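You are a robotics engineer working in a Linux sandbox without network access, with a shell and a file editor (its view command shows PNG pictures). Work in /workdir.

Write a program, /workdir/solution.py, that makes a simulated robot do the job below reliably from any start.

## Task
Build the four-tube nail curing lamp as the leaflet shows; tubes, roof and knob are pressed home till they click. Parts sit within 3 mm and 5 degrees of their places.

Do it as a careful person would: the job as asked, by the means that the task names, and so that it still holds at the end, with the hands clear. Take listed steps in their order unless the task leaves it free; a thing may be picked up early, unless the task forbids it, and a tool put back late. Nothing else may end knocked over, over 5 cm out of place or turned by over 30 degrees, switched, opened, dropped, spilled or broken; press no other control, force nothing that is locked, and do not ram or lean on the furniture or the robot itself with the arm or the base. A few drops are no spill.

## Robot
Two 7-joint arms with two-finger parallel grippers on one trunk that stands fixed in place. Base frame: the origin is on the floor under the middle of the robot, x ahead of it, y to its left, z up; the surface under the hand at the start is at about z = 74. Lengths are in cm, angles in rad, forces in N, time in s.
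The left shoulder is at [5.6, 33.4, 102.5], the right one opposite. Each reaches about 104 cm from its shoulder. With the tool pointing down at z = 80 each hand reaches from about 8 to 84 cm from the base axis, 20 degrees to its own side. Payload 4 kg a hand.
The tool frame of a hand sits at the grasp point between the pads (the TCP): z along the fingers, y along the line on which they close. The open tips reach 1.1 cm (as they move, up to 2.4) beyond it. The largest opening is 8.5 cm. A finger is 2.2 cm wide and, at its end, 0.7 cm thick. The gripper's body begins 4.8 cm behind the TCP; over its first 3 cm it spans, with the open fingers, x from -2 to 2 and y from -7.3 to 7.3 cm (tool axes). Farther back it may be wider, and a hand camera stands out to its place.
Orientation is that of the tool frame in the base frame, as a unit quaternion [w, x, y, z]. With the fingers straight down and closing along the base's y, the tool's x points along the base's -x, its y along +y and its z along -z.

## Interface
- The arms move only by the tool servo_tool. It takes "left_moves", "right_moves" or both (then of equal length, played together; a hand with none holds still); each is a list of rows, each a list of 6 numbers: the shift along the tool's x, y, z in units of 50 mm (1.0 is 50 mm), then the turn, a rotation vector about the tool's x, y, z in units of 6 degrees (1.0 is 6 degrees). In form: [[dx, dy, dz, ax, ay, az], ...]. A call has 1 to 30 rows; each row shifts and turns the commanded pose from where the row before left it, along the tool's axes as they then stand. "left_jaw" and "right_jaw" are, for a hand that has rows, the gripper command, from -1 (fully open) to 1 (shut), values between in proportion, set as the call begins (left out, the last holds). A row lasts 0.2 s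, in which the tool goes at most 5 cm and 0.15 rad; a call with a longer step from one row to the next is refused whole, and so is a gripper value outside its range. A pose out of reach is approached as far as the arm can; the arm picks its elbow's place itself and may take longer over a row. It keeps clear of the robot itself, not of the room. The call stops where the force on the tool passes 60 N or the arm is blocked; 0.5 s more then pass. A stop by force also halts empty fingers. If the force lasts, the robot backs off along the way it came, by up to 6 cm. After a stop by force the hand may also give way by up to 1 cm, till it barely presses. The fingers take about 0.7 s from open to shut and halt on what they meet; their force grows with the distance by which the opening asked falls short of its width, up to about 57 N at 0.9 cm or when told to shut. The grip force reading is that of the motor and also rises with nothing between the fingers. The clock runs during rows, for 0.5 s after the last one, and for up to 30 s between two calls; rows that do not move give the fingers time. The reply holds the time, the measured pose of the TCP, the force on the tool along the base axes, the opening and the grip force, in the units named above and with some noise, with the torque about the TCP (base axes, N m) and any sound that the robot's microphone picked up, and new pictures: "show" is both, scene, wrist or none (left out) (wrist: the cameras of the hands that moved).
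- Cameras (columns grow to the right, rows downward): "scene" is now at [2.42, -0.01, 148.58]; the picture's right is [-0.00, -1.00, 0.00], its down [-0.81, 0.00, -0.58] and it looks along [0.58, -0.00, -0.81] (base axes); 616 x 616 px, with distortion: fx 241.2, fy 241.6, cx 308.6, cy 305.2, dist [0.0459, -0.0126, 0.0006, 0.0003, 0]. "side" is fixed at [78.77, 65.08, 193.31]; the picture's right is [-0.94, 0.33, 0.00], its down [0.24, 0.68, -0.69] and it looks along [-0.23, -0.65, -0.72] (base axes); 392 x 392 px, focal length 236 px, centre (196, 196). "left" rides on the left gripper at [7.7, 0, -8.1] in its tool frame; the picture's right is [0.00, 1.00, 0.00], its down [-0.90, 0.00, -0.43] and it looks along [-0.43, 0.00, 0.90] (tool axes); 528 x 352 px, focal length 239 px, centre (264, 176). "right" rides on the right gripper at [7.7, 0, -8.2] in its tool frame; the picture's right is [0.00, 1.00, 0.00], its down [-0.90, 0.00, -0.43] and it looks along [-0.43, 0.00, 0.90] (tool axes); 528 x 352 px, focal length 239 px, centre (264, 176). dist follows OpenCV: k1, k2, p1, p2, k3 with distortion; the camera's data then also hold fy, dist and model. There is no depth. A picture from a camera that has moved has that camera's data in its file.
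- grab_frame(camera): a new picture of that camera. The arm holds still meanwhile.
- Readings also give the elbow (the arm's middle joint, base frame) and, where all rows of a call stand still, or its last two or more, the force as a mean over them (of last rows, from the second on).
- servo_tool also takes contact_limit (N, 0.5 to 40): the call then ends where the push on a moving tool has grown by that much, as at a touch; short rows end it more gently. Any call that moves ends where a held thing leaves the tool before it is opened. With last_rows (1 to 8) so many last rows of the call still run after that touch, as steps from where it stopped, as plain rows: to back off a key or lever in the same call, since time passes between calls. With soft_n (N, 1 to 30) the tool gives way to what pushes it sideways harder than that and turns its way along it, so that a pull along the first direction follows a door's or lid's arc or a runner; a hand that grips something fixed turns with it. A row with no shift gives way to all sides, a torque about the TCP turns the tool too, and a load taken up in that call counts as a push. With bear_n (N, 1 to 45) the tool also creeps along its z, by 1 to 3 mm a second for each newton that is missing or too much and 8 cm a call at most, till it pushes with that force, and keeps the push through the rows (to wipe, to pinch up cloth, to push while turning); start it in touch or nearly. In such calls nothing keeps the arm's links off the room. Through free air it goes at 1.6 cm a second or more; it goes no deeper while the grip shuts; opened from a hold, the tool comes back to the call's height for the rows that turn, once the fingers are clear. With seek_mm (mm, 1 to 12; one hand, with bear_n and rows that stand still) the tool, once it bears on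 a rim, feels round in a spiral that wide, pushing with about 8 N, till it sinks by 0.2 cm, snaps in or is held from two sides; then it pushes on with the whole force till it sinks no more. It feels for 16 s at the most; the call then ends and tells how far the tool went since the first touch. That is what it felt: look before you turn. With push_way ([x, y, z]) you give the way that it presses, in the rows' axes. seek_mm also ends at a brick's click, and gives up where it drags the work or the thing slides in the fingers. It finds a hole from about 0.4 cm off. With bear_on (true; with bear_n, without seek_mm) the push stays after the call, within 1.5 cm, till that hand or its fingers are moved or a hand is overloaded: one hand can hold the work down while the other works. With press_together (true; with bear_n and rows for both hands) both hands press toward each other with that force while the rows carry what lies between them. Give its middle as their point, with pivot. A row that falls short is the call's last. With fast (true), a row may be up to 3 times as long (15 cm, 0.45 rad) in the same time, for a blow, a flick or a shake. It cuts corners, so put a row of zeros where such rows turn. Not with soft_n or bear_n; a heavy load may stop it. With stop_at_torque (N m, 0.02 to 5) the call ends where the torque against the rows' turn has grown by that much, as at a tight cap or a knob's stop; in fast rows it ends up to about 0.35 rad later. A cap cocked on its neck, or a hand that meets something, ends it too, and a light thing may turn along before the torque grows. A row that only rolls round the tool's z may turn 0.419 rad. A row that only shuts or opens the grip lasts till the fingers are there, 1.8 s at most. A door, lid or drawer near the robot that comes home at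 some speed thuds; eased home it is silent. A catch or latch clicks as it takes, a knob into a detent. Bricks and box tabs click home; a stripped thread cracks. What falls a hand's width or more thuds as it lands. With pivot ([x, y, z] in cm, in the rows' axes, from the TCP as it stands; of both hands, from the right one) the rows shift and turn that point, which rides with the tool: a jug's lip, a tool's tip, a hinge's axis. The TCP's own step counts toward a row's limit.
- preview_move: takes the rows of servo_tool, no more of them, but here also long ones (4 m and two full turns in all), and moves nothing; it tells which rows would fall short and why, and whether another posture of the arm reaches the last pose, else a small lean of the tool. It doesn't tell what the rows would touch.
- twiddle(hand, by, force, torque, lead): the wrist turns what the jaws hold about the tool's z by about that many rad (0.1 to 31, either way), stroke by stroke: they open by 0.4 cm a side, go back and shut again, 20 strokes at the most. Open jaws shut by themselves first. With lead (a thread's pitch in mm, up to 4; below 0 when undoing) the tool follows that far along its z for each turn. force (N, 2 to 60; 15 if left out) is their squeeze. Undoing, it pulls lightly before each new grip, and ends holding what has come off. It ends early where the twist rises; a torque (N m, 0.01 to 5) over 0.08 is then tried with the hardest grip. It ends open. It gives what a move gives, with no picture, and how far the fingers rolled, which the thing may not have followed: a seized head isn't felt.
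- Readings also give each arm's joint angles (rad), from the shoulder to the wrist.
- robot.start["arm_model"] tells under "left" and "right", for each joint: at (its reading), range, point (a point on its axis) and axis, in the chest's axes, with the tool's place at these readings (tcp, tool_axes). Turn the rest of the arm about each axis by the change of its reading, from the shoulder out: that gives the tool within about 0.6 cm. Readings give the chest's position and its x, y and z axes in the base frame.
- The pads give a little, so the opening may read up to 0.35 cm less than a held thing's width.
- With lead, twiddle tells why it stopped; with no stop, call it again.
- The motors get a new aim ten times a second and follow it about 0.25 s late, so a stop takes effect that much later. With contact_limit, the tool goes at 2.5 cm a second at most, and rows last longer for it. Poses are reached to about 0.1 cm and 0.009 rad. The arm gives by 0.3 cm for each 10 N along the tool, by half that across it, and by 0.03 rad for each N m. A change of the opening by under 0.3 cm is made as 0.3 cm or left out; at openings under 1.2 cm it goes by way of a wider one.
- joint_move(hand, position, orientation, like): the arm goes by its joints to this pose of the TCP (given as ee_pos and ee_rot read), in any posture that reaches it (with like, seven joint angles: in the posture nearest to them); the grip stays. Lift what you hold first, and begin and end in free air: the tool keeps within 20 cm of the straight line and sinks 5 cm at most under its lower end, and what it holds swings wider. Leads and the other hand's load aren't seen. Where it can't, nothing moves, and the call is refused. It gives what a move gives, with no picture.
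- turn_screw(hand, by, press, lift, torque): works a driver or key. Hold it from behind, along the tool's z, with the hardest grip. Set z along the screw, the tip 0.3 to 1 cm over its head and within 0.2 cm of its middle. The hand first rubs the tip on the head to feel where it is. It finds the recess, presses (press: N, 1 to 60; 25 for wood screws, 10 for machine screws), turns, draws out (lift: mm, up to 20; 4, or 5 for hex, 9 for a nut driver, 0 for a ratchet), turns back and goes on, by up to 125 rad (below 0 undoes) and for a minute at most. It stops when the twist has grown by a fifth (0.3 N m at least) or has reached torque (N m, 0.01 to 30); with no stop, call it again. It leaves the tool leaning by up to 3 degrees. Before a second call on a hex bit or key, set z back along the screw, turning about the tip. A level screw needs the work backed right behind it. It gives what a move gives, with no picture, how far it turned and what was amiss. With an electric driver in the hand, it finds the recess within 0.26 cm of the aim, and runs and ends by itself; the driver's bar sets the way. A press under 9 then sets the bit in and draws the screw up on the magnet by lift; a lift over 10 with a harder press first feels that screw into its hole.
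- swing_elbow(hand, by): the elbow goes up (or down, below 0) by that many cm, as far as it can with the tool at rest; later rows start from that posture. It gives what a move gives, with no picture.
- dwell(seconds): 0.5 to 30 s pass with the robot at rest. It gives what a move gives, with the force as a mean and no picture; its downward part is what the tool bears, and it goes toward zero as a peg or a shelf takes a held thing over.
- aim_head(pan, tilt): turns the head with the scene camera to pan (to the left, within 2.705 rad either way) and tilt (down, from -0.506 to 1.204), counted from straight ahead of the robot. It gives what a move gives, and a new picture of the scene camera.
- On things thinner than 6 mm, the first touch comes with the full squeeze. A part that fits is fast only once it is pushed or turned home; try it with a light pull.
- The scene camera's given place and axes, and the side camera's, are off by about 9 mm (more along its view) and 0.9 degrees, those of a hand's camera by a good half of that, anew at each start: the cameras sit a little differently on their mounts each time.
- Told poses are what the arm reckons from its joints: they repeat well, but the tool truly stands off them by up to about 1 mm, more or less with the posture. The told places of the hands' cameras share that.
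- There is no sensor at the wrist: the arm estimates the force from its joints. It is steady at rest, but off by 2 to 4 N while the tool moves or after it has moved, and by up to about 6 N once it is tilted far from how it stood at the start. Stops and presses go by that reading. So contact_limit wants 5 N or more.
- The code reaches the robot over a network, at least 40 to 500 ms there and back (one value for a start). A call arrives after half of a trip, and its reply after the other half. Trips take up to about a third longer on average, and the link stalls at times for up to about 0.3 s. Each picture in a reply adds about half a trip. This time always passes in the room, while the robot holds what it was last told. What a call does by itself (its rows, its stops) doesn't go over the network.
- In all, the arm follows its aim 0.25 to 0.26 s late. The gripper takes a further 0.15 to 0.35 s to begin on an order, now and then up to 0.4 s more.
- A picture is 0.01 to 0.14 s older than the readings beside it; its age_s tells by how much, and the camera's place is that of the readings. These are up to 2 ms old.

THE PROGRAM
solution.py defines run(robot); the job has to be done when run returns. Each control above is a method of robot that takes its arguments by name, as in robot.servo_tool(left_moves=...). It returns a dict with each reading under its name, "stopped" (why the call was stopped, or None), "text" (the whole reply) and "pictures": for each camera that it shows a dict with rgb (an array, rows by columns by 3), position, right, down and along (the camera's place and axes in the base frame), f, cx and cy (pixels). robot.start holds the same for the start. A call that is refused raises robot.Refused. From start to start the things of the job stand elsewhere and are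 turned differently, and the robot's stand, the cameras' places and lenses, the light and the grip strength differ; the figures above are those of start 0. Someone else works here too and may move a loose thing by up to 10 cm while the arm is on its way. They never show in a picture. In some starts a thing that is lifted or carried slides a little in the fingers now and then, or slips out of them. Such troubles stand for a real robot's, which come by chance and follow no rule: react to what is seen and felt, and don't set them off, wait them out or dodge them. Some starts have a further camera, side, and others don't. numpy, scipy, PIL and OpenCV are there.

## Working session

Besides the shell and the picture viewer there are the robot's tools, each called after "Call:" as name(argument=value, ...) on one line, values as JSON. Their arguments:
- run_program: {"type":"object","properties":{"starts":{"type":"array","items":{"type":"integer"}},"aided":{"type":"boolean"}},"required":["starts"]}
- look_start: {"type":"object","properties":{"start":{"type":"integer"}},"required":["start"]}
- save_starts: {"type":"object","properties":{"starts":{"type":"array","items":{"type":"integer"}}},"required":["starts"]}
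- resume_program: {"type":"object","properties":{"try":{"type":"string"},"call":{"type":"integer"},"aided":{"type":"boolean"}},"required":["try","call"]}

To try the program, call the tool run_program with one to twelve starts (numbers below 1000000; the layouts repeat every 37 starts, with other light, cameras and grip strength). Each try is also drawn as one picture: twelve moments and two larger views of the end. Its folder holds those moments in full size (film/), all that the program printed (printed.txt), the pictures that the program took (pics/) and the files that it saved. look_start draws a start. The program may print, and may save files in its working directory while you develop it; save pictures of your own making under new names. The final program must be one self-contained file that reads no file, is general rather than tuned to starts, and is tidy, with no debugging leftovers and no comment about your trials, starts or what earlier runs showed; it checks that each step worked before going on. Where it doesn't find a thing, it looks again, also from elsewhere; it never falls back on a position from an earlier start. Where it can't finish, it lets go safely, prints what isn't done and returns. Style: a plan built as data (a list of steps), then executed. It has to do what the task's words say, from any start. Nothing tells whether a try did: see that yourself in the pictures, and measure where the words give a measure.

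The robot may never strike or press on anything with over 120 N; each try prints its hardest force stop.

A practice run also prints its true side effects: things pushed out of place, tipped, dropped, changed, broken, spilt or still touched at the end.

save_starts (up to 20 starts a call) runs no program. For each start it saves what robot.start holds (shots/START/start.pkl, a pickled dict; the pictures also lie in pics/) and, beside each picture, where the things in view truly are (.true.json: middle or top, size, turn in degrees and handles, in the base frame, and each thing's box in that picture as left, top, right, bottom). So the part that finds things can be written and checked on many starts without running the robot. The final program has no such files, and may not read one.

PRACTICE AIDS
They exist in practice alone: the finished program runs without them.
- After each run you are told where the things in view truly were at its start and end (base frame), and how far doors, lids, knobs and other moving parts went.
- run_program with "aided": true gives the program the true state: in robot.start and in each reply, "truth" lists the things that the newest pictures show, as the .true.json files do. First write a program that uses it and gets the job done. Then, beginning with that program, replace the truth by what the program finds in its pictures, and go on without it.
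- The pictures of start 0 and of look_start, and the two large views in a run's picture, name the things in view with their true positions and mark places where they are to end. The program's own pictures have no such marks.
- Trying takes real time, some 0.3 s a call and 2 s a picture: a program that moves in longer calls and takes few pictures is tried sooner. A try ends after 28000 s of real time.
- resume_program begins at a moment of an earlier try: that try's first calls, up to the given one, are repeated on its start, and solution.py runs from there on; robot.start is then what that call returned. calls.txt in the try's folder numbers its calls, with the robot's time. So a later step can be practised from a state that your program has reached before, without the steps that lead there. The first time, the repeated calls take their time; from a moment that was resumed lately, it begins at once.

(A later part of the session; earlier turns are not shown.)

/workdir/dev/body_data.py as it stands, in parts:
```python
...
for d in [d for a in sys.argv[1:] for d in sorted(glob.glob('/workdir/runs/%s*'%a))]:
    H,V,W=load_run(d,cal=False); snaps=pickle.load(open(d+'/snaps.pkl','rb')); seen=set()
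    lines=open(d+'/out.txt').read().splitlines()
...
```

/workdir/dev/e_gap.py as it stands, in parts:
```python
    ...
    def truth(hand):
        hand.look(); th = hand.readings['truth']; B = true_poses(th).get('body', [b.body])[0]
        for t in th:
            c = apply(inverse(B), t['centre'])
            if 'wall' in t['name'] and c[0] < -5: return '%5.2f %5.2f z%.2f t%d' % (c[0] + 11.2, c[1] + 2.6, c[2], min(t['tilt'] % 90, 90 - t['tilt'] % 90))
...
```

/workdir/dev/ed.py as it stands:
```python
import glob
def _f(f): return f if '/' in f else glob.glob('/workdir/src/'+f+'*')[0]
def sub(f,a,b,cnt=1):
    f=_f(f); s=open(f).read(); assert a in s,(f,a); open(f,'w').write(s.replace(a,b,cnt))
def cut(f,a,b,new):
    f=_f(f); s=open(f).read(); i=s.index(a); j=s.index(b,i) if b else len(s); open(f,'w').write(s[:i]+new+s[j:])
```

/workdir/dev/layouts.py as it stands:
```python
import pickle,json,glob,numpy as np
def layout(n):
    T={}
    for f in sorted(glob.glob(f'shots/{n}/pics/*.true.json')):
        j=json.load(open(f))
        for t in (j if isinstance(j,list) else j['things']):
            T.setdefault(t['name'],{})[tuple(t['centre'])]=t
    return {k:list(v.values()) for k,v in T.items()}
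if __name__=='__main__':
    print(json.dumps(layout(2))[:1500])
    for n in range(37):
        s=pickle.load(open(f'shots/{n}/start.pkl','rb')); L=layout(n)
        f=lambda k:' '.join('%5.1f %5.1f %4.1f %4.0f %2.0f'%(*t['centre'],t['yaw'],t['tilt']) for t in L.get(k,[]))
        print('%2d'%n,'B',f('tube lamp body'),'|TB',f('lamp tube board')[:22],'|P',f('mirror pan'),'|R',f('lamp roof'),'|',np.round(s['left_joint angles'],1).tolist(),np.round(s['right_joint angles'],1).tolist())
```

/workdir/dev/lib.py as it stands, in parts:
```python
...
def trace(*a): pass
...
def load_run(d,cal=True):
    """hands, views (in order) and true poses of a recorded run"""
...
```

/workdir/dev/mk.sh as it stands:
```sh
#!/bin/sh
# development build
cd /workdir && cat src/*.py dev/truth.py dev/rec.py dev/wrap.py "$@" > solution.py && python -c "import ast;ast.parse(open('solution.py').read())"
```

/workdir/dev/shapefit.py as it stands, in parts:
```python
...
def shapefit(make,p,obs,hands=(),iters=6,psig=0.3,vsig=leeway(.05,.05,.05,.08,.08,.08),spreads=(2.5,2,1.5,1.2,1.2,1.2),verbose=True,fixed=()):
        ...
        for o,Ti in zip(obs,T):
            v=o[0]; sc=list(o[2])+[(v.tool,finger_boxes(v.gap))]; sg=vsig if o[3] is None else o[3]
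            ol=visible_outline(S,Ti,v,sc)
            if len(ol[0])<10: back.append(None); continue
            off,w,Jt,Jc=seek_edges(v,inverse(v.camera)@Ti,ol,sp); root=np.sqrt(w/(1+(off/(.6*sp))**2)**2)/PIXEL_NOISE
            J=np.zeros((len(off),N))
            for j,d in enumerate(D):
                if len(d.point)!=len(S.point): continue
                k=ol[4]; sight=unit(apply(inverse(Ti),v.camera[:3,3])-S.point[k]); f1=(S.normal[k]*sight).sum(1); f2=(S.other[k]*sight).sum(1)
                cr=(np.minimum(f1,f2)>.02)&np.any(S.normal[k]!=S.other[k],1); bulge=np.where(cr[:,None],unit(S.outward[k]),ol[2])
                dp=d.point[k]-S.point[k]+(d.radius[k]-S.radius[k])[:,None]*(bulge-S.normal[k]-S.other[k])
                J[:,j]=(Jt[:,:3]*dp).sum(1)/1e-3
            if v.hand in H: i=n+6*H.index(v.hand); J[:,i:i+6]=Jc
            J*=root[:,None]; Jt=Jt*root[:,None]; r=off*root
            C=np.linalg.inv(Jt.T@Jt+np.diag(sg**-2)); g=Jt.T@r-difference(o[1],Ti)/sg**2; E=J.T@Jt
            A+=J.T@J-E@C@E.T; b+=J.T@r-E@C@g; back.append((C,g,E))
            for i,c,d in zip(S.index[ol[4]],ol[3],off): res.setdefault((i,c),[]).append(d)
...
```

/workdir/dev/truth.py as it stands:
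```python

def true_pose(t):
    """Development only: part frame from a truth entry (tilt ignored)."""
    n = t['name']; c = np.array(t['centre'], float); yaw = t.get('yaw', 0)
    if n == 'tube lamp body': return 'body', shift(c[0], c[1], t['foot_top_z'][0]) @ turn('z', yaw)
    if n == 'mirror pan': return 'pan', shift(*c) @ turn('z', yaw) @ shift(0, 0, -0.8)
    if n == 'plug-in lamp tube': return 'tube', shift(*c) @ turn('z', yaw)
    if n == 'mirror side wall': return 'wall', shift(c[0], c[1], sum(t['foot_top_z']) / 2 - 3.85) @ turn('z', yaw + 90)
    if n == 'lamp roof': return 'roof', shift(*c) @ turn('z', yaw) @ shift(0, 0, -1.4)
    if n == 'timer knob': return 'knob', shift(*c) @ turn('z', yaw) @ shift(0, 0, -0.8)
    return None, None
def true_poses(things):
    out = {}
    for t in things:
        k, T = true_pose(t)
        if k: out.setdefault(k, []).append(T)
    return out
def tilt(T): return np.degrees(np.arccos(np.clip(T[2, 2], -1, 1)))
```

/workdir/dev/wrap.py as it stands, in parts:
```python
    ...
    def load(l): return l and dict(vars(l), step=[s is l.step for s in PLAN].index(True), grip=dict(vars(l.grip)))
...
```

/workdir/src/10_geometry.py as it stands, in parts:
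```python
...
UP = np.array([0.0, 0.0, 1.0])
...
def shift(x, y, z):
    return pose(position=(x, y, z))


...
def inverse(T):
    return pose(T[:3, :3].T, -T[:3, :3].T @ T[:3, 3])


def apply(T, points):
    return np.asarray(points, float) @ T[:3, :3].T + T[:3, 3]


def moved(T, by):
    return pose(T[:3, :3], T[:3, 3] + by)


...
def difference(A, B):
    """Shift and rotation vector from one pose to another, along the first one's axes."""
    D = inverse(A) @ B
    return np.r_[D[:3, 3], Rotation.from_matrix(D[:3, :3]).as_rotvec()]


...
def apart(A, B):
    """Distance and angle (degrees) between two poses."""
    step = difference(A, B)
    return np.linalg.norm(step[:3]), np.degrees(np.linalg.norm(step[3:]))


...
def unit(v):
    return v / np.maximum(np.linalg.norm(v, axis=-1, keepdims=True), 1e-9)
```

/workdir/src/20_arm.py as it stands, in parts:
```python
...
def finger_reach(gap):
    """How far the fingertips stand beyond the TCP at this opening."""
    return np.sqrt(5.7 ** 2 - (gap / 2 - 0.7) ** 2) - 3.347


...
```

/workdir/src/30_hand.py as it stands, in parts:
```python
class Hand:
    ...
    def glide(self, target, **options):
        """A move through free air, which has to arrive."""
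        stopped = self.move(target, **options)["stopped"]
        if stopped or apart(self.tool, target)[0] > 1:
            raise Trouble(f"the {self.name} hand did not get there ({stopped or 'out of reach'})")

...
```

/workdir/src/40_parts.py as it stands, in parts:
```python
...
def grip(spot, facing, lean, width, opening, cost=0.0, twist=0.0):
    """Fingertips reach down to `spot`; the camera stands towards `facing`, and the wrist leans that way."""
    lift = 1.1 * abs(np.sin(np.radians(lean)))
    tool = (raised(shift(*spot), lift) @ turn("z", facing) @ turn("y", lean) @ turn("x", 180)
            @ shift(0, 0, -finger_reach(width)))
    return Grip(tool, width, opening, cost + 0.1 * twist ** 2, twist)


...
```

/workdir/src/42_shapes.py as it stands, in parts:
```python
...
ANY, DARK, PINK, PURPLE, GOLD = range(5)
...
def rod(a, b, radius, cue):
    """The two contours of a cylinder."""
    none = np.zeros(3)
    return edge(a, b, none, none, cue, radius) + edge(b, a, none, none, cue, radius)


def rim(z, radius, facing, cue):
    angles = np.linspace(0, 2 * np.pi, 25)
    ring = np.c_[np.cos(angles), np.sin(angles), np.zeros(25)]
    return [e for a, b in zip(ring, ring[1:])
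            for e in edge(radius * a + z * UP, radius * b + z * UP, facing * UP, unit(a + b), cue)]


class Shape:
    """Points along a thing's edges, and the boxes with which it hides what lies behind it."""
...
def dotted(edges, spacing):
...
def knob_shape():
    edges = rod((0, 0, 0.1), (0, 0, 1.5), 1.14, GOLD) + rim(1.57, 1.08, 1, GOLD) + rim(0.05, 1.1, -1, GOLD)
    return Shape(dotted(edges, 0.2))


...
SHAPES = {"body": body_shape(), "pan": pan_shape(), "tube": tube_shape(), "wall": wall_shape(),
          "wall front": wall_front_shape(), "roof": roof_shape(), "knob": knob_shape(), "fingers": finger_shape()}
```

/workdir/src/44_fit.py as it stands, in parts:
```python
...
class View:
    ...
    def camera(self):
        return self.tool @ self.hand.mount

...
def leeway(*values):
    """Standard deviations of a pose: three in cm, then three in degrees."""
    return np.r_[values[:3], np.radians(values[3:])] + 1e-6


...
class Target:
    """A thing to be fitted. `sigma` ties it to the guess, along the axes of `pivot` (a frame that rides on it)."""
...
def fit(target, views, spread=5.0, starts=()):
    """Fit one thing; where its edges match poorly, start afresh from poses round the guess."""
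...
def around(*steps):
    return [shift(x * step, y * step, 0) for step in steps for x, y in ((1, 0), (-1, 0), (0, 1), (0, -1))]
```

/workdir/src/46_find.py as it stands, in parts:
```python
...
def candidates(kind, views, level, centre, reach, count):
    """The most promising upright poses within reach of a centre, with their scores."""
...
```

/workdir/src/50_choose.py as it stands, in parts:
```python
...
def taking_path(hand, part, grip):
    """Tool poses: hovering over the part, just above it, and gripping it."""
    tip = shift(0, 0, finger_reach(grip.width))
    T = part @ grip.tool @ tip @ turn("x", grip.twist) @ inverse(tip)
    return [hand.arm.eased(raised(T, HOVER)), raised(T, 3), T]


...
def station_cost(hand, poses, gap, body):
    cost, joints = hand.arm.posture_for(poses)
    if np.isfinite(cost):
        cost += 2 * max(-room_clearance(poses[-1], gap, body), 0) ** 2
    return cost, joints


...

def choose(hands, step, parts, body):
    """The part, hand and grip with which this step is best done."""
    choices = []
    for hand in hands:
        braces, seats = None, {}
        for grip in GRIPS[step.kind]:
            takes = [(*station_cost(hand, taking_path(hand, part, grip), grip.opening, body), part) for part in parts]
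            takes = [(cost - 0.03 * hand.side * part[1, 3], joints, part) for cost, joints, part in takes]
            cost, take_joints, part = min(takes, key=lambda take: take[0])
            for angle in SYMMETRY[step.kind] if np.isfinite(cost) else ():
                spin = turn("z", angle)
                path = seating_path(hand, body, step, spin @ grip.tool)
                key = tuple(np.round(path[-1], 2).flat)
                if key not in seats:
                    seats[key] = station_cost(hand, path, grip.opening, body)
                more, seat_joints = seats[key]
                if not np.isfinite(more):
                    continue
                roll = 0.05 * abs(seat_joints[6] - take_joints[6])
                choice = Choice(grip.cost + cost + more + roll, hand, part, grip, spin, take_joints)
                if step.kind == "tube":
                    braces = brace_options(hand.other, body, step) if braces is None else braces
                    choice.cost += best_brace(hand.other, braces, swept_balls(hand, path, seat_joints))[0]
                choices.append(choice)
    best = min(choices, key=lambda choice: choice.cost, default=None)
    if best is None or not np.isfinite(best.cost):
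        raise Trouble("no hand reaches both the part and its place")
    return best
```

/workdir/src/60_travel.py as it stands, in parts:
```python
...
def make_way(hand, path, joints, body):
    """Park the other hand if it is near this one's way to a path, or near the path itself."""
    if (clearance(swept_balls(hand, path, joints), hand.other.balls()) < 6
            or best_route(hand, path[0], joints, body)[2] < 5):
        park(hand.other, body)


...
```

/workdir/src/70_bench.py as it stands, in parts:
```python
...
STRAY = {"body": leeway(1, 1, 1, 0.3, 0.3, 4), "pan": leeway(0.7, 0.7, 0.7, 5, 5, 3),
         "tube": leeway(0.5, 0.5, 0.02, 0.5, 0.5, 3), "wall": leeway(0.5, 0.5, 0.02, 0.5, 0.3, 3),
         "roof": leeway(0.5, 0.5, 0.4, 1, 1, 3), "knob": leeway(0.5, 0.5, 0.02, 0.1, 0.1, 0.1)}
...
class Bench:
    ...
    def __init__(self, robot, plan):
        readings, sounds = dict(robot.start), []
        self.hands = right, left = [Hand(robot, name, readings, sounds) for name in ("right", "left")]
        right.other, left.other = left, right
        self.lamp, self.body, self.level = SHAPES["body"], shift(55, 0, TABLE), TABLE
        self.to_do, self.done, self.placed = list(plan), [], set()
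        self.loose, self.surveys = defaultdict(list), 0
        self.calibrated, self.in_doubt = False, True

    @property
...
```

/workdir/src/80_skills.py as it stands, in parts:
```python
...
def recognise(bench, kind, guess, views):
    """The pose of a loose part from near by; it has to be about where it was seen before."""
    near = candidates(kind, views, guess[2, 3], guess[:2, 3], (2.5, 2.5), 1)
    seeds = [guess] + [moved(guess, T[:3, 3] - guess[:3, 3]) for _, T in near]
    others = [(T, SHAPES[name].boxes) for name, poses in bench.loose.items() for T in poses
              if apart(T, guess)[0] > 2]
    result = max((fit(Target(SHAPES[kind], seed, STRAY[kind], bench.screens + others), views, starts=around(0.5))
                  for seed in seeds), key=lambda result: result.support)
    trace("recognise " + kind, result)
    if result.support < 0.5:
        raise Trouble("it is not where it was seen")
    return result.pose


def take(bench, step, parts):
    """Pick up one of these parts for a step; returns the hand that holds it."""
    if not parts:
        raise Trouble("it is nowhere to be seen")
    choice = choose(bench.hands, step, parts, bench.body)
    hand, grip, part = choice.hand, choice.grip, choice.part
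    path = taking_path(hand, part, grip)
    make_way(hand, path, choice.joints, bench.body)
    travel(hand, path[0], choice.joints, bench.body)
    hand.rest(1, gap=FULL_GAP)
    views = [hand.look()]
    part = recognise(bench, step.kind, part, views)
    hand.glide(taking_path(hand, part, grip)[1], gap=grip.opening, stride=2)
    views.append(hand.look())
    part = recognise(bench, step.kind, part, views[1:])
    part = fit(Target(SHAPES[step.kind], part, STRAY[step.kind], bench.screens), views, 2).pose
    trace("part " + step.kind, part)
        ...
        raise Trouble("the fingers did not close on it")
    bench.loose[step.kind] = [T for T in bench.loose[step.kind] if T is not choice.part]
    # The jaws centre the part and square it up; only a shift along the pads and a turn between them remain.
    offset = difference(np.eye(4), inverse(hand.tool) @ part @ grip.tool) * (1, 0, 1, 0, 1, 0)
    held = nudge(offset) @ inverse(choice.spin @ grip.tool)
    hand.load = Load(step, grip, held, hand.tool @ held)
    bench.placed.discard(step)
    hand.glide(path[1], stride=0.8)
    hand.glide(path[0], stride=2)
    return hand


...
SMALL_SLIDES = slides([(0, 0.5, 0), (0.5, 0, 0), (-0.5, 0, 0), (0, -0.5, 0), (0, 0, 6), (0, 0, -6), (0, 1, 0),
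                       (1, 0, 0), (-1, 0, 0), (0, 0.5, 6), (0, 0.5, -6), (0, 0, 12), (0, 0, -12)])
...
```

View /workdir/pics/m.png

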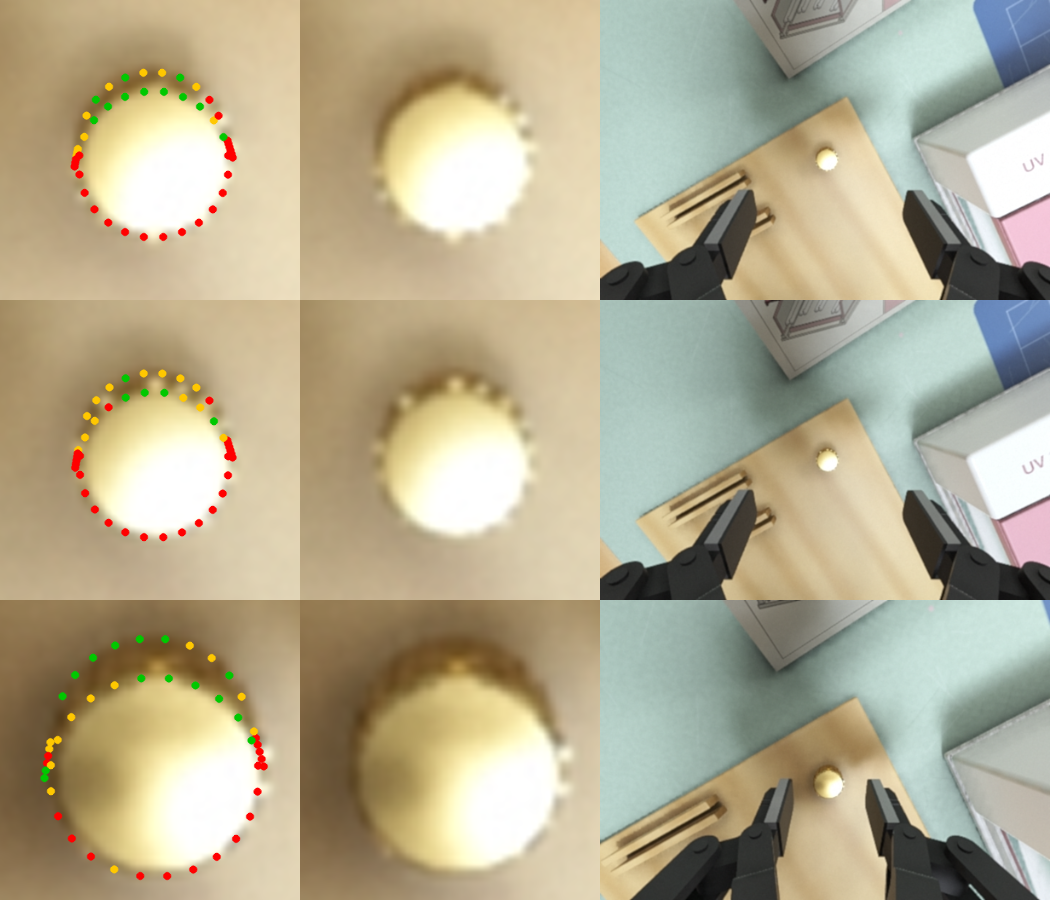

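View /workdir/pics/m2.png

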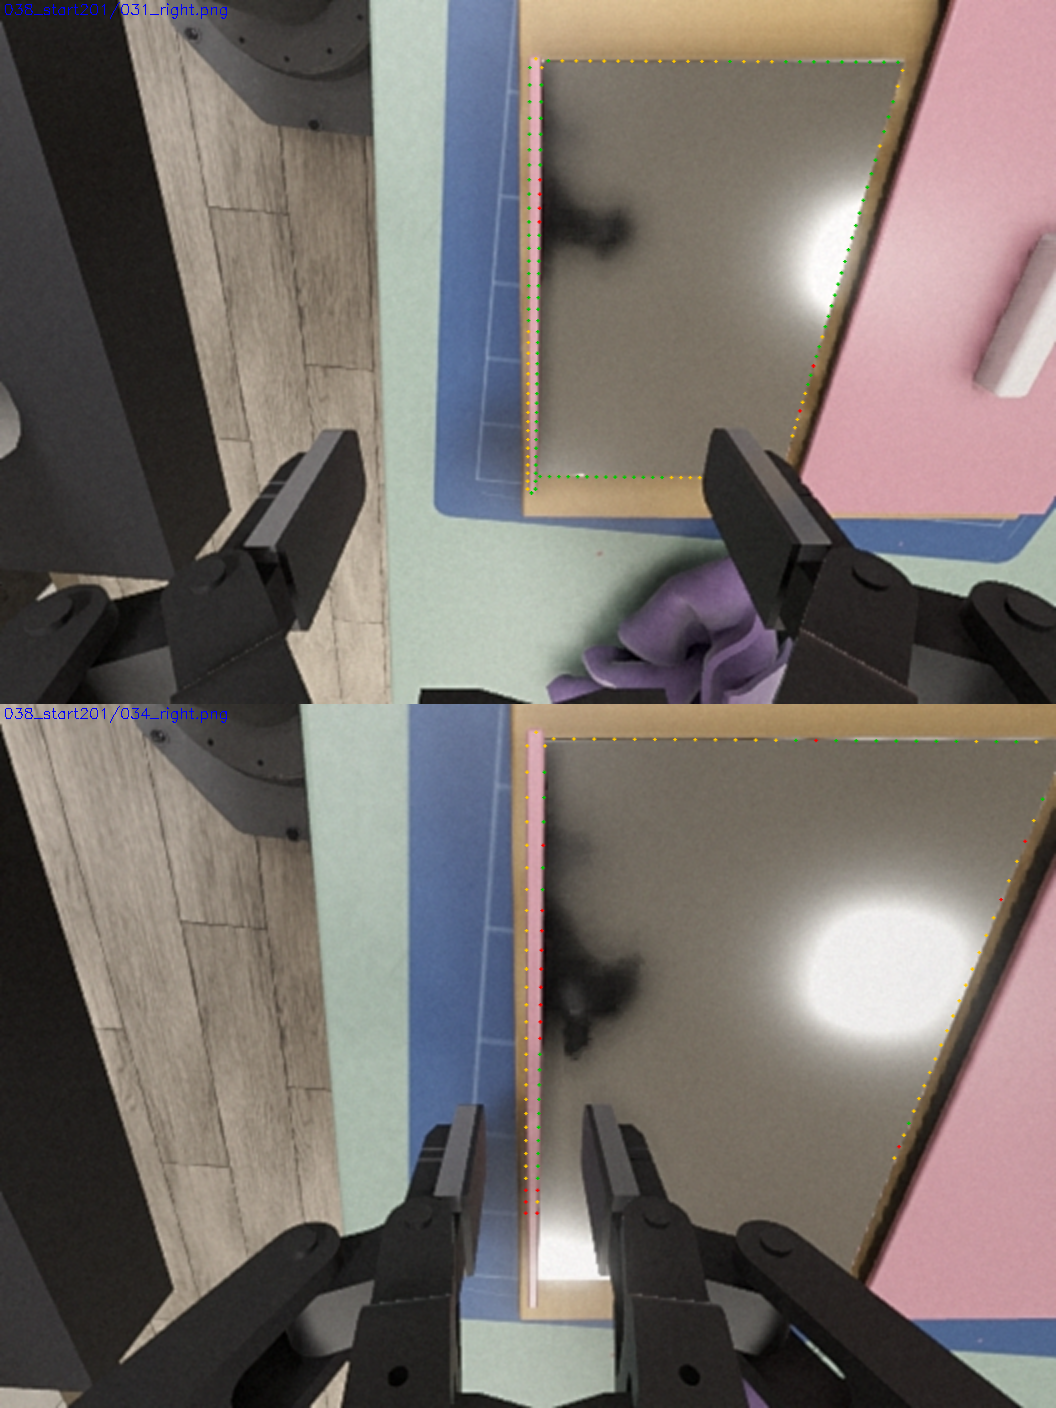

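```bash
cd /workdir && cat > dev/t_take.py <<'EOF'
exec(open('/workdir/dev/lib.py').read())
import re
# collects the far and near views of every recorded pick-up
data=[]
for d in sorted(glob.glob('/workdir/runs/0[23]*_start*')):
    if not os.path.exists(d+'/out.txt') or not os.path.exists(d+'/log.pkl'): continue
    L=[l.split() for l in open(d+'/out.txt') if ' recognise ' in l and 'ERR' in l]
    if not L: continue
    try: H,V,W=load_run(d,cal=False)
    except Exception as e: print(d,e); continue
    if all(np.allclose(h.mount,h.told_mount) for h in H.values()): continue
    by={v.call:v for v in V}
    for a,b in zip(L,L[1:]+[None]):
        i=int(a[0]); k=a[3]
        if i in by and by[i].gap>8.3 and k in by[i].truth:
            n=by.get(i+2) if b and int(b[0])==i+2 else None
            data.append((d.split('/')[-1],i,k,by[i],n))
print(len(data),Counter(x[2] for x in data))
pickle.dump(data,open('/tmp/takes.pkl','wb'))
EOF
python dev/t_take.py
cat > /tmp/t2.py <<'EOF'
exec(open('/workdir/dev/lib.py').read())
data=pickle.load(open('/tmp/takes.pkl','rb'))
rng=np.random.default_rng(0)
def knob(top,low,side): return Shape(dotted(rod((0,0,0.1),(0,0,1.5),1.14,side)+rim(1.57,1.08,1,top)+rim(0.05,1.1,-1,low),0.2))
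for name,sh in (('GGG',knob(GOLD,GOLD,GOLD)),('AGG',knob(ANY,GOLD,GOLD)),('AGA',knob(ANY,GOLD,ANY)),('AAA',knob(ANY,ANY,ANY))):
    SHAPES['knob']=sh; R=[]
    for d,i,k,far,nr in data:
        if k!='knob': continue
        T=far.truth['knob'][0]
        for v in (far,nr):
            if v is None: continue
            g=moved(T,(0.3,-0.3,0))
            near_=candidates(k,[v],g[2,3],g[:2,3],(2.5,2.5),1); seeds=[g]+[moved(g,U[:3,3]-g[:3,3]) for _,U in near_]
            r=max((fit(Target(sh,s,STRAY[k]),[v],starts=around(0.5)) for s in seeds),key=lambda r:r.support)
            # false alarm: same search 5 cm aside
            f=max(fit(Target(sh,moved(T,o),STRAY[k]),[v],starts=around(0.5)).support for o in ((4,0,0),(-4,0,0),(0,4,0),(0,-4,0)))
            R.append((r.support,np.linalg.norm((r.pose-T)[:2,3]),f))
    R=np.array(R); print(name,len(R),'support',np.percentile(R[:,0],[0,10,25,50]),'err',np.percentile(R[:,1],[50,90,100]),'false',np.percentile(R[:,2],[50,90,100]))
EOF
python /tmp/t2.py
```

```text
273 Counter({'tube': 115, 'wall': 61, 'pan': 35, 'knob': 34, 'roof': 28})
GGG 60 support [ 0.40  0.47  0.57  0.77] err [ 0.06  0.68  0.79] false [ 0.17  0.27  0.34]
AGG 60 support [ 0.54  0.59  0.69  0.79] err [ 0.05  0.12  0.53] false [ 0.23  0.29  0.37]
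AGA 60 support [ 0.62  0.70  0.75  0.80] err [ 0.06  0.12  0.21] false [ 0.26  0.33  0.37]
AAA 60 support [ 0.63  0.70  0.75  0.81] err [ 0.05  0.12  0.21] false [ 0.30  0.37  0.43]
```

```bash
cd /workdir && cat > /tmp/t3.py <<'EOF'
exec(open('/workdir/dev/lib.py').read())
data=[]
for d in sorted(glob.glob('/workdir/runs/0[23]*_start*')):
    if not os.path.exists(d+'/out.txt') or not os.path.exists(d+'/snaps.pkl'): continue
    L=[int(l.split()[0]) for l in open(d+'/out.txt') if ' kept knob' in l and 'ERR' in l]
    if not L: continue
    H,V,W=load_run(d,cal=False); by={v.call:v for v in V}; S=pickle.load(open(d+'/snaps.pkl','rb'))
    if all(np.allclose(h.mount,h.told_mount) for h in H.values()): continue
    for i in L:
        if i in by and i-1 in by and i in S:
            T=(by[i].truth.get('knob') or by[i-1].truth.get('knob'))[0]
            ld=[h[4] for h in S[i][2] if h[4]][0]
            data.append((d,[by[i-1],by[i]],T,ld,S[i][0]['body']))
print(len(data))
def knob(top,low,side): return Shape(dotted(rod((0,0,0.1),(0,0,1.5),1.14,side)+rim(1.57,1.08,1,top)+rim(0.05,1.1,-1,low),0.2))
for name,sh in (('GGG',knob(GOLD,GOLD,GOLD)),('AGG',knob(ANY,GOLD,GOLD)),('AGA',knob(ANY,ANY,GOLD)),('AAA',knob(ANY,ANY,ANY))):
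    R=[]
    for d,views,T,ld,body in data:
      for off in ((0,0),(0.4,0),(-0.3,0.3)):
        tool=views[0].tool; held=ld['held']; g=tool@shift(off[0],0,off[1])@held
        pads=inverse(held)@shift(0,0,finger_reach(2.2)-1)
        firm=Target(sh,g,leeway(0.02,0.02,0.02,0.2,0.5,0.2),[(body,SHAPES['body'].boxes)],pads); loose=replace(firm,sigma=leeway(0.3,0.02,0.3,0.2,4,0.2))
        kept,slid=fit(firm,views,2.5),fit(loose,views,starts=SMALL_SLIDES)
        r=slid if slid.support>kept.support+0.04 else kept
        R.append((r.support,np.linalg.norm((r.pose-T)[:3,3])))
    R=np.array(R); print(name,len(R),'support',np.percentile(R[:,0],[0,10,25,50]),'err',np.percentile(R[:,1],[50,90,100]))
EOF
python /tmp/t3.py
cat > /tmp/t4.py <<'EOF'
exec(open('/workdir/dev/lib.py').read())
data=pickle.load(open('/tmp/takes.pkl','rb'))
SHAPES['knob']=Shape(dotted(rod((0,0,0.1),(0,0,1.5),1.14,GOLD)+rim(1.57,1.08,1,ANY)+rim(0.05,1.1,-1,ANY),0.2))
class B: loose={}; screens=[]
R=defaultdict(list)
for d,i,k,far,nr in data:
    if nr is None: continue
    seen=far.truth[k]; T=min(seen,key=lambda T:np.linalg.norm((T-nr.tool)[:2,3]+0)if k not in('tube','pan') else np.linalg.norm((apply(T,(0,5.1,0))-nr.tool[:3,3])[:2]))
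    B.screens=[(far.truth['body'][0],SHAPES['body'].boxes)] if 'body' in far.truth else []
    try:
        p=recognise(B,k,moved(T,(0.2,-0.2,0)),[far]); q=recognise(B,k,p,[nr])
    except Trouble: print('lost',d,i,k); continue
    tg=lambda g:Target(SHAPES[k],g,STRAY[k],B.screens)
    old=fit(tg(q),[far,nr],2); new=fit(tg(p),[far,nr],3)
    spot={'pan':(0,-6.5,1),'tube':(0,5.1,0),'wall':(0,0,6),'roof':(0,0,2),'knob':(0,0,0.8)}[k]
    e=lambda U:np.linalg.norm(apply(U,spot)-apply(T,spot))
    R[k].append((e(old.pose),e(new.pose),old.support,new.support,e(p)))
    if max(e(old.pose),e(new.pose))>0.3: print(d,i,k,np.array(R[k][-1]))
for k,r in R.items():
    r=np.array(r); print(k,len(r),'old',np.percentile(r[:,0],[50,90,100]),'new',np.percentile(r[:,1],[50,90,100]),'far',np.percentile(r[:,4],[50,90,100]),'sup',np.percentile(r[:,3],[0,10,50]))
EOF
python /tmp/t4.py
```

```text
52
GGG 156 support [ 0.62  0.72  0.78  0.81] err [ 0.09  0.20  0.36]
AGG 156 support [ 0.62  0.72  0.78  0.81] err [ 0.09  0.20  0.36]
AGA 156 support [ 0.59  0.72  0.78  0.81] err [ 0.09  0.21  0.36]
AAA 156 support [ 0.62  0.72  0.78  0.82] err [ 0.09  0.21  0.52]
Still running in the background as job /tmp/bash_jobs.1000/9ee02a34ee9f (pid 9944).
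```

```bash
cd /workdir; cat /tmp/bash_jobs.1000/9ee02a34ee9f/stdout /tmp/bash_jobs.1000/9ee02a34ee9f/stderr; cat /tmp/bash_jobs.1000/9ee02a34ee9f/rc
```

```text
52
GGG 156 support [ 0.62  0.72  0.78  0.81] err [ 0.09  0.20  0.36]
AGG 156 support [ 0.62  0.72  0.78  0.81] err [ 0.09  0.20  0.36]
AGA 156 support [ 0.59  0.72  0.78  0.81] err [ 0.09  0.21  0.36]
AAA 156 support [ 0.62  0.72  0.78  0.82] err [ 0.09  0.21  0.52]cat: /tmp/bash_jobs.1000/9ee02a34ee9f/rc: No such file or directory
```

```bash
cd /workdir; tail -n +6 /tmp/bash_jobs.1000/9ee02a34ee9f/stdout; cat /tmp/bash_jobs.1000/9ee02a34ee9f/stderr; cat /tmp/bash_jobs.1000/9ee02a34ee9f/rc; ps aux --sort=-%cpu | head -5; free -m; ls -la /tmp/takes.pkl
```

```text
bash: line 289:  9951 Killed                     python /tmp/t4.py
137
USER       PID %CPU %MEM    VSZ   RSS TTY      STAT START   TIME COMMAND
root        51  3.9  0.0      0     0 ?        S    03:22  36:21 [kswapd0]
root         1  0.3  0.3  66332 14060 ?        S<Ll 03:22   2:52 /process_api --firecracker-init --addr 0.0.0.0:2024 --max-ws-buffer-size 32768 --block-local-connections --log-vsock-port 5002 --control-vsock-port 5001 --listen-vsock-port 2024 --tcp-readiness-only --auth-required
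root       356  0.1  0.0      0     0 ?        I<   03:22   1:09 [kworker/1:1H-kblockd]
               total        used        free      shared  buff/cache   available
Mem:            3984         256        3829          13          45        3728
Swap:              0           0           0
-rw-r--r-- 1 agent agent 302845917 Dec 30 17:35 /tmp/takes.pkl
```

```bash
cd /workdir && sed -i 's/^for d,i,k,far,nr in data:/while data:\n    d,i,k,far,nr=data.pop(0)/' /tmp/t4.py && timeout 500 python /tmp/t4.py
```

```text
022_start4 22 pan [ 0.29  0.30  0.80  0.79  0.35]
023_start14 278 roof [ 0.12  0.34  0.94  0.86  0.40]
023_start14 320 knob [ 0.04  0.52  0.71  0.61  0.53]
023_start4 22 pan [ 0.32  0.31  0.85  0.85  0.39]
lost 023_start4 268 roof
024_start12 22 pan [ 0.45  0.18  0.86  0.90  0.18]
024_start14 328 wall [ 1.15  1.29  0.53  0.51  0.75]
024_start14 356 roof [ 0.12  0.36  0.94  0.91  0.38]
024_start25 278 wall [ 1.29  0.02  0.85  0.90  0.06]
024_start4 22 pan [ 0.31  0.30  0.89  0.88  0.35]
024_start4 306 roof [ 0.13  0.51  0.85  0.83  0.50]
027_start40 22 pan [ 0.99  1.10  0.74  0.74  1.00]
027_start40 265 wall [ 0.51  0.51  0.75  0.75  0.52]
027_start60 290 roof [ 0.06  0.35  0.84  0.91  0.36]
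027_start70 22 pan [ 0.42  0.16  0.72  0.82  0.14]
027_start70 296 roof [ 0.11  0.48  0.85  0.83  0.49]
lost 028_start44 23 pan
028_start44 250 wall [ 0.42  0.11  0.88  0.91  0.10]
028_start44 282 wall [ 0.05  0.33  0.82  0.84  0.22]
028_start44 313 roof [ 0.27  0.57  0.76  0.83  0.59]
028_start56 315 roof [ 0.10  0.47  0.95  0.88  0.47]
028_start57 22 pan [ 0.83  0.11  0.73  0.79  0.13]
028_start57 307 roof [ 0.09  0.43  0.83  0.85  0.43]
028_start62 22 pan [ 0.73  0.19  0.72  0.85  0.20]
028_start62 52 pan [ 0.09  0.47  0.60  0.66  0.40]
028_start62 338 wall [ 0.48  0.07  0.81  0.79  0.05]
028_start62 367 wall [ 0.38  0.46  0.62  0.65  0.59]
034_start51 387 roof [ 0.09  0.35  0.93  0.92  0.38]
034_start86 387 roof [ 0.12  0.39  0.87  0.91  0.42]
034_start99 54 pan [ 0.64  0.64  0.85  0.85  0.70]
034_start99 389 wall [ 0.36  0.36  0.70  0.69  0.37]
036_start186 22 pan [ 0.36  0.10  0.83  0.88  0.10]
038_start194 22 pan [ 1.62  1.18  0.60  0.61  0.70]
038_start195 22 pan [ 0.77  0.05  0.69  0.87  0.03]
038_start195 320 roof [ 0.11  0.41  0.93  0.90  0.44]
038_start196 321 roof [ 0.14  0.48  0.69  0.75  0.49]
038_start198 22 pan [ 0.64  0.06  0.74  0.76  0.07]
038_start198 246 wall [ 0.47  0.06  0.83  0.81  0.03]
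038_start198 323 roof [ 0.14  0.43  0.90  0.93  0.43]
038_start201 22 pan [ 1.15  0.05  0.73  0.84  0.08]
038_start201 38 pan [ 0.94  0.21  0.78  0.83  0.26]
038_start201 57 pan [ 0.82  0.05  0.70  0.81  0.09]
038_start201 358 roof [ 0.09  0.38  0.95  0.91  0.40]
pan 34 old [ 0.25  0.90  1.62] new [ 0.15  0.42  1.18] far [ 0.14  0.40  1.00] sup [ 0.61  0.76  0.83]
tube 115 old [ 0.06  0.13  0.23] new [ 0.06  0.13  0.22] far [ 0.07  0.13  0.20] sup [ 0.72  0.78  0.82]
wall 61 old [ 0.05  0.38  1.29] new [ 0.06  0.21  1.29] far [ 0.06  0.19  0.75] sup [ 0.51  0.70  0.79]
roof 27 old [ 0.12  0.18  0.27] new [ 0.34  0.48  0.57] far [ 0.36  0.49  0.59] sup [ 0.75  0.83  0.91]
knob 26 old [ 0.04  0.09  0.20] new [ 0.04  0.11  0.52] far [ 0.05  0.11  0.53] sup [ 0.56  0.66  0.84]
```

```bash
cd /workdir && python - <<'EOF'
s=open('/tmp/t4.py').read()
s=s.replace("new=fit(tg(p),[far,nr],3)","""sight=unit(p[:3,3]-far.camera[:3,3])
    F=[old]+[fit(tg(moved(p,a*sight)),[far,nr],2.5) for a in (0,0.5,-0.5)]; new=max(F,key=lambda r:r.support); two=max(F[:2],key=lambda r:r.support)""").replace("; sight=","\n    sight=").replace("e(p)))","e(two.pose)))").replace("'far'","'two'").replace("max(e(old.pose),e(new.pose))>0.3","max(e(two.pose),e(new.pose))>0.3")
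open('/tmp/t5.py','w').write(s)
EOF
timeout 550 python /tmp/t5.py
```

```text
023_start4 22 pan [ 0.32  0.31  0.85  0.85  0.31]
023_start4 207 wall [ 0.06  0.48  0.80  0.80  0.06]
lost 023_start4 268 roof
024_start14 328 wall [ 1.15  1.15  0.53  0.53  1.15]
024_start14 387 knob [ 0.02  0.50  0.69  0.69  0.02]
024_start4 22 pan [ 0.31  0.31  0.89  0.89  0.31]
024_start4 247 wall [ 0.08  0.48  0.87  0.87  0.08]
027_start40 22 pan [ 0.99  0.99  0.74  0.74  0.99]
027_start40 265 wall [ 0.51  0.72  0.75  0.77  0.51]
027_start40 363 knob [ 0.04  0.51  0.67  0.79  0.04]
027_start60 290 roof [ 0.06  0.35  0.84  0.91  0.35]
lost 028_start44 23 pan
028_start44 210 tube [ 0.18  0.60  0.72  0.80  0.18]
028_start44 250 wall [ 0.42  0.53  0.88  0.92  0.11]
028_start44 282 wall [ 0.05  0.59  0.82  0.86  0.33]
028_start44 313 roof [ 0.27  0.55  0.76  0.83  0.57]
028_start44 349 knob [ 0.04  0.52  0.64  0.70  0.06]
028_start56 247 wall [ 0.11  0.49  0.81  0.81  0.11]
028_start56 279 wall [ 0.09  0.49  0.69  0.71  0.09]
028_start57 244 wall [ 0.03  0.48  0.84  0.85  0.03]
028_start57 307 roof [ 0.09  0.43  0.83  0.85  0.43]
028_start62 52 pan [ 0.09  0.50  0.60  0.66  0.47]
028_start62 338 wall [ 0.48  0.48  0.81  0.81  0.48]
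028_start62 367 wall [ 0.38  0.47  0.62  0.66  0.47]
028_start72 242 wall [ 0.08  0.48  0.75  0.76  0.07]
034_start51 286 wall [ 0.11  0.49  0.91  0.91  0.11]
034_start86 387 roof [ 0.12  0.39  0.87  0.91  0.39]
034_start99 54 pan [ 0.64  0.64  0.85  0.85  0.64]
034_start99 389 wall [ 0.36  0.36  0.70  0.70  0.36]
038_start194 22 pan [ 1.62  1.16  0.60  0.62  1.16]
038_start194 248 wall [ 0.02  0.48  0.84  0.85  0.02]
038_start196 321 roof [ 0.14  0.49  0.69  0.77  0.48]
038_start198 246 wall [ 0.47  0.49  0.83  0.84  0.47]
038_start198 323 roof [ 0.14  0.44  0.90  0.93  0.43]
038_start198 442 knob [ 0.03  0.51  0.54  0.61  0.10]
pan 34 old [ 0.25  0.90  1.62] new [ 0.14  0.45  1.16] two [ 0.14  0.42  1.16] sup [ 0.62  0.77  0.83]
tube 115 old [ 0.06  0.13  0.23] new [ 0.06  0.13  0.60] two [ 0.06  0.13  0.23] sup [ 0.72  0.78  0.82]
wall 61 old [ 0.05  0.38  1.29] new [ 0.06  0.49  1.15] two [ 0.05  0.33  1.15] sup [ 0.53  0.71  0.79]
roof 27 old [ 0.12  0.18  0.27] new [ 0.13  0.43  0.55] two [ 0.13  0.43  0.57] sup [ 0.77  0.85  0.91]
knob 26 old [ 0.04  0.09  0.20] new [ 0.05  0.51  0.52] two [ 0.04  0.10  0.21] sup [ 0.61  0.69  0.84]
```

```bash
cd /workdir && cat > /tmp/t6.py <<'EOF'
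exec(open('/workdir/dev/lib.py').read())
data=pickle.load(open('/tmp/takes.pkl','rb'))
SHAPES['knob']=Shape(dotted(rod((0,0,0.1),(0,0,1.5),1.14,GOLD)+rim(1.57,1.08,1,ANY)+rim(0.05,1.1,-1,ANY),0.2))
class B: loose={}; screens=[]
R=defaultdict(list)
while data:
    d,i,k,far,nr=data.pop(0)
    if nr is None or k=='tube' and i%3: continue
    seen=far.truth[k]; T=min(seen,key=lambda T:np.linalg.norm((T-nr.tool)[:2,3]+0)if k not in('tube','pan') else np.linalg.norm((apply(T,(0,5.1,0))-nr.tool[:3,3])[:2]))
    B.screens=[(far.truth['body'][0],SHAPES['body'].boxes)] if 'body' in far.truth else []
    try:
        p=recognise(B,k,moved(T,(0.2,-0.2,0)),[far]); q=recognise(B,k,p,[nr])
    except Trouble: print('lost',d,i,k); continue
    tg=lambda g:Target(SHAPES[k],g,STRAY[k],B.screens)
    stay=fit(tg(p),[nr]); qs=fit(tg(q),[nr],1.2).support
    old=fit(tg(q),[far,nr],2); a=fit(tg(stay.pose),[far,nr],2); b=fit(tg(p),[far,nr],5)
    spot={'pan':(0,-6.5,1),'tube':(0,5.1,0),'wall':(0,0,6),'roof':(0,0,2),'knob':(0,0,0.8)}[k]
    e=lambda U:np.linalg.norm(apply(U,spot)-apply(T,spot))
    R[k].append((e(old.pose),e(a.pose),e(b.pose),qs,stay.support,old.support,a.support,b.support))
    if max(e(a.pose),e(b.pose))>0.3: print(d,i,k,np.array(R[k][-1]),difference(T,a.pose)[:3],difference(T,b.pose)[:3])
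for k,r in R.items():
    r=np.array(r); print(k,len(r),*[(n,np.percentile(r[:,j],[50,90,100])) for j,n in enumerate(('old','stay','joint5'))],'gain',np.percentile(r[:,3]-r[:,4],[50,90,100]))
EOF
timeout 550 python /tmp/t6.py
```

```text
022_start4 22 pan [ 0.29  0.29  0.30  0.84  0.83  0.80  0.80  0.79] [ 0.03 -0.04 -0.12] [ 0.03 -0.04 -0.11]
023_start14 278 roof [ 0.12  0.12  0.34  0.94  0.94  0.94  0.94  0.86] [-0.06 -0.04 -0.09] [ 0.33 -0.05 -0.08]
023_start14 320 knob [ 0.04  0.38  0.50  0.79  0.71  0.71  0.57  0.61] [ 0.14  0.35 -0.00] [ 0.23  0.45  0.00]
023_start4 22 pan [ 0.32  0.32  0.31  0.81  0.86  0.85  0.85  0.84] [ 0.04 -0.06 -0.08] [ 0.04 -0.06 -0.09]
lost 023_start4 268 roof
024_start14 328 wall [ 1.15  1.15  1.30  0.55  0.55  0.53  0.53  0.53] [-0.40 -1.09  0.00] [-0.40 -1.24  0.00]
024_start14 356 roof [ 0.12  0.12  0.36  0.92  0.91  0.94  0.94  0.91] [-0.05 -0.03 -0.10] [ 0.35 -0.03 -0.09]
024_start4 22 pan [ 0.31  0.31  0.30  0.87  0.87  0.89  0.89  0.88] [ 0.02 -0.05 -0.09] [ 0.02 -0.05 -0.09]
024_start4 306 roof [ 0.13  0.13  0.50  0.92  0.92  0.85  0.85  0.83] [ 0.08 -0.01 -0.09] [ 0.49 -0.01 -0.09]
027_start40 22 pan [ 0.99  0.99  1.10  0.86  0.85  0.74  0.74  0.74] [-0.00  0.16  0.01] [ 0.01  0.16 -0.04]
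027_start40 265 wall [ 0.51  0.51  0.51  0.85  0.87  0.75  0.75  0.75] [ 0.36  0.37  0.00] [ 0.36  0.37  0.00]
027_start60 290 roof [ 0.06  0.06  0.35  0.94  0.94  0.84  0.84  0.91] [ 0.02  0.01 -0.05] [ 0.35  0.02 -0.05]
027_start70 296 roof [ 0.11  0.11  0.48  0.92  0.93  0.85  0.85  0.84] [ 0.11  0.05 -0.01] [ 0.48  0.05 -0.01]
lost 028_start44 23 pan
028_start44 250 wall [ 0.42  0.42  0.11  0.88  0.91  0.88  0.88  0.91] [ 0.08 -0.41  0.00] [ 0.07 -0.10  0.00]
028_start44 282 wall [ 0.05  0.33  0.33  0.90  0.87  0.82  0.85  0.84] [ 0.07 -0.33 -0.00] [ 0.06 -0.33 -0.00]
028_start44 313 roof [ 0.27  0.27  0.56  0.91  0.91  0.76  0.76  0.83] [-0.13 -0.10 -0.21] [-0.51 -0.10 -0.19]
028_start56 315 roof [ 0.10  0.10  0.47  0.93  0.93  0.95  0.95  0.88] [ 0.05 -0.03 -0.08] [ 0.46 -0.03 -0.08]
028_start57 307 roof [ 0.09  0.09  0.41  0.92  0.92  0.83  0.83  0.86] [ 0.05  0.01 -0.07] [ 0.40  0.01 -0.08]
028_start62 52 pan [ 0.09  0.09  0.47  0.72  0.74  0.60  0.60  0.66] [-0.09  0.03  0.02] [-0.17 -0.01  0.23]
028_start62 367 wall [ 0.38  0.38  0.44  0.81  0.77  0.62  0.61  0.62] [-0.39 -0.01  0.00] [-0.40  0.23  0.00]
028_start72 308 roof [ 0.13  0.13  0.49  0.92  0.92  0.94  0.94  0.84] [ 0.06 -0.06 -0.10] [ 0.48 -0.05 -0.10]
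034_start51 387 roof [ 0.09  0.09  0.35  0.91  0.92  0.93  0.93  0.92] [-0.04 -0.03 -0.07] [ 0.34 -0.03 -0.06]
034_start86 387 roof [ 0.12  0.12  0.39  0.95  0.95  0.87  0.87  0.91] [ 0.05  0.00 -0.12] [ 0.38  0.00 -0.12]
034_start99 54 pan [ 0.64  0.64  0.65  0.93  0.93  0.85  0.85  0.86] [-0.12 -0.02  0.31] [-0.12 -0.02  0.32]
034_start99 389 wall [ 0.36  0.36  0.36  0.81  0.80  0.70  0.70  0.69] [ 0.37  0.04 -0.00] [ 0.36  0.04 -0.00]
038_start194 22 pan [ 1.62  1.62  1.23  0.78  0.77  0.60  0.60  0.62] [ 0.14  0.12  0.85] [ 0.05  0.16  0.80]
038_start195 320 roof [ 0.11  0.11  0.40  0.93  0.93  0.93  0.93  0.90] [-0.02  0.02 -0.11] [ 0.39  0.01 -0.11]
038_start196 321 roof [ 0.14  0.14  0.47  0.90  0.91  0.69  0.69  0.75] [-0.05 -0.01 -0.13] [-0.45 -0.00 -0.14]
038_start198 22 pan [ 0.64  0.64  0.07  0.76  0.76  0.74  0.74  0.77] [-0.10 -0.06  0.34] [-0.04 -0.01 -0.04]
038_start198 323 roof [ 0.14  0.14  0.43  0.95  0.95  0.90  0.90  0.93] [ 0.05 -0.05 -0.11] [ 0.41 -0.05 -0.11]
038_start201 358 roof [ 0.09  0.09  0.38  0.93  0.93  0.95  0.95  0.91] [-0.06  0.06 -0.06] [ 0.37  0.06 -0.05]
pan 34 ('old', array([ 0.25,  0.90,  1.62])) ('stay', array([ 0.14,  0.54,  1.62])) ('joint5', array([ 0.14,  0.42,  1.23])) gain [ 0.00  0.05  0.07]
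tube 41 ('old', array([ 0.08,  0.13,  0.19])) ('stay', array([ 0.08,  0.13,  0.19])) ('joint5', array([ 0.08,  0.13,  0.20])) gain [-0.00  0.01  0.04]
wall 61 ('old', array([ 0.05,  0.38,  1.29])) ('stay', array([ 0.05,  0.23,  1.15])) ('joint5', array([ 0.05,  0.20,  1.30])) gain [ 0.00  0.02  0.12]
roof 27 ('old', array([ 0.12,  0.18,  0.27])) ('stay', array([ 0.12,  0.18,  0.27])) ('joint5', array([ 0.35,  0.48,  0.56])) gain [-0.00  0.00  0.01]
knob 26 ('old', array([ 0.04,  0.09,  0.20])) ('stay', array([ 0.04,  0.11,  0.38])) ('joint5', array([ 0.04,  0.11,  0.50])) gain [-0.00  0.01  0.09]
```

```bash
cd /workdir && cat > /tmp/e1.py <<'EOF'
exec(open('/workdir/dev/ed.py').read())
sub('42','rim(1.57, 1.08, 1, GOLD) + rim(0.05, 1.1, -1, GOLD)','rim(1.57, 1.08, 1) + rim(0.05, 1.1, -1)')
sub('42','def rim(z, radius, facing, cue):','def rim(z, radius, facing):')
sub('42','facing * UP, unit(a + b), cue)]','facing * UP, unit(a + b), ANY)]')
cut('80','    result = max((fit(Target(SHAPES[kind], seed','    trace("recognise','''    part = Target(SHAPES[kind], guess, STRAY[kind], bench.screens + others)
    kept = fit(part, views)
    fits = [kept] + [fit(replace(part, guess=seed), views, starts=around(0.5)) for seed in seeds]
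    result = max(fits, key=lambda result: result.support + 0.075 * (result is kept))
''')
sub('80','''    choice = choose(bench.hands, step, parts, bench.body)
''','''    choice = choose(bench.hands, step, parts, bench.body, bench.misses)
''')
sub('80','''    path = taking_path(hand, part, grip)
    make_way(hand, path, choice.joints''','''    path = taking_path(hand, part, grip)
    bench.misses.append(path[2])
    make_way(hand, path, choice.joints''')
sub('80','''    hand.glide(path[0], stride=2)
    return hand''','''    hand.glide(path[0], stride=2)
    bench.misses.clear()
    return hand''')
sub('70','''        self.loose, self.surveys = defaultdict(list), 0
''','''        self.loose, self.surveys = defaultdict(list), 0
        self.misses = []  # tool poses at which taking the present part has failed
''')
sub('50','''def choose(hands, step, parts, body):
    """The part, hand and grip with which this step is best done."""''','''def taking_cost(hand, part, grip, body, misses):
    """Cost and posture of taking a part; a way like one that has failed costs more, so that the next look differs."""
    path = taking_path(hand, part, grip)
    cost, joints = station_cost(hand, path, grip.opening, body)
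    likeness = sum(np.exp(-np.sum(np.square(np.divide(apart(T, path[2]), (6, 35))))) for T in misses)
    return cost - 0.03 * hand.side * part[1, 3] + likeness, joints, part


def choose(hands, step, parts, body, misses):
    """The part, hand and grip with which this step is best done."""''')
cut('50','            takes = [(*station_cost','            cost, take_joints','''            takes = [taking_cost(hand, part, grip, body, misses) for part in parts]
''')
EOF
python /tmp/e1.py && python dev/final.py && sh dev/mk.sh && grep -n "def apart" -A6 src/10_geometry.py; grep -n "choose(" dev/*.py | grep -v clean_035
```

```text
1894 lines; longest 120 False
74:def apart(A, B):
75-    """Distance and angle (degrees) between two poses."""
76-    step = difference(A, B)
77-    return np.linalg.norm(step[:3]), np.degrees(np.linalg.norm(step[3:]))
78-
79-
80-def heading(vector):
dev/plan_all.py:12:        try: ch=choose([L,R],st,W[st.kind],body)
dev/x2.py:16:        c = choose([L, R], step, part, body); h = c.hand
dev/x4.py:18:        c = choose([L, R], step, part, body); h = c.hand
dev/x5.py:18:        c = choose([L, R], step, part, body); h = c.hand
```

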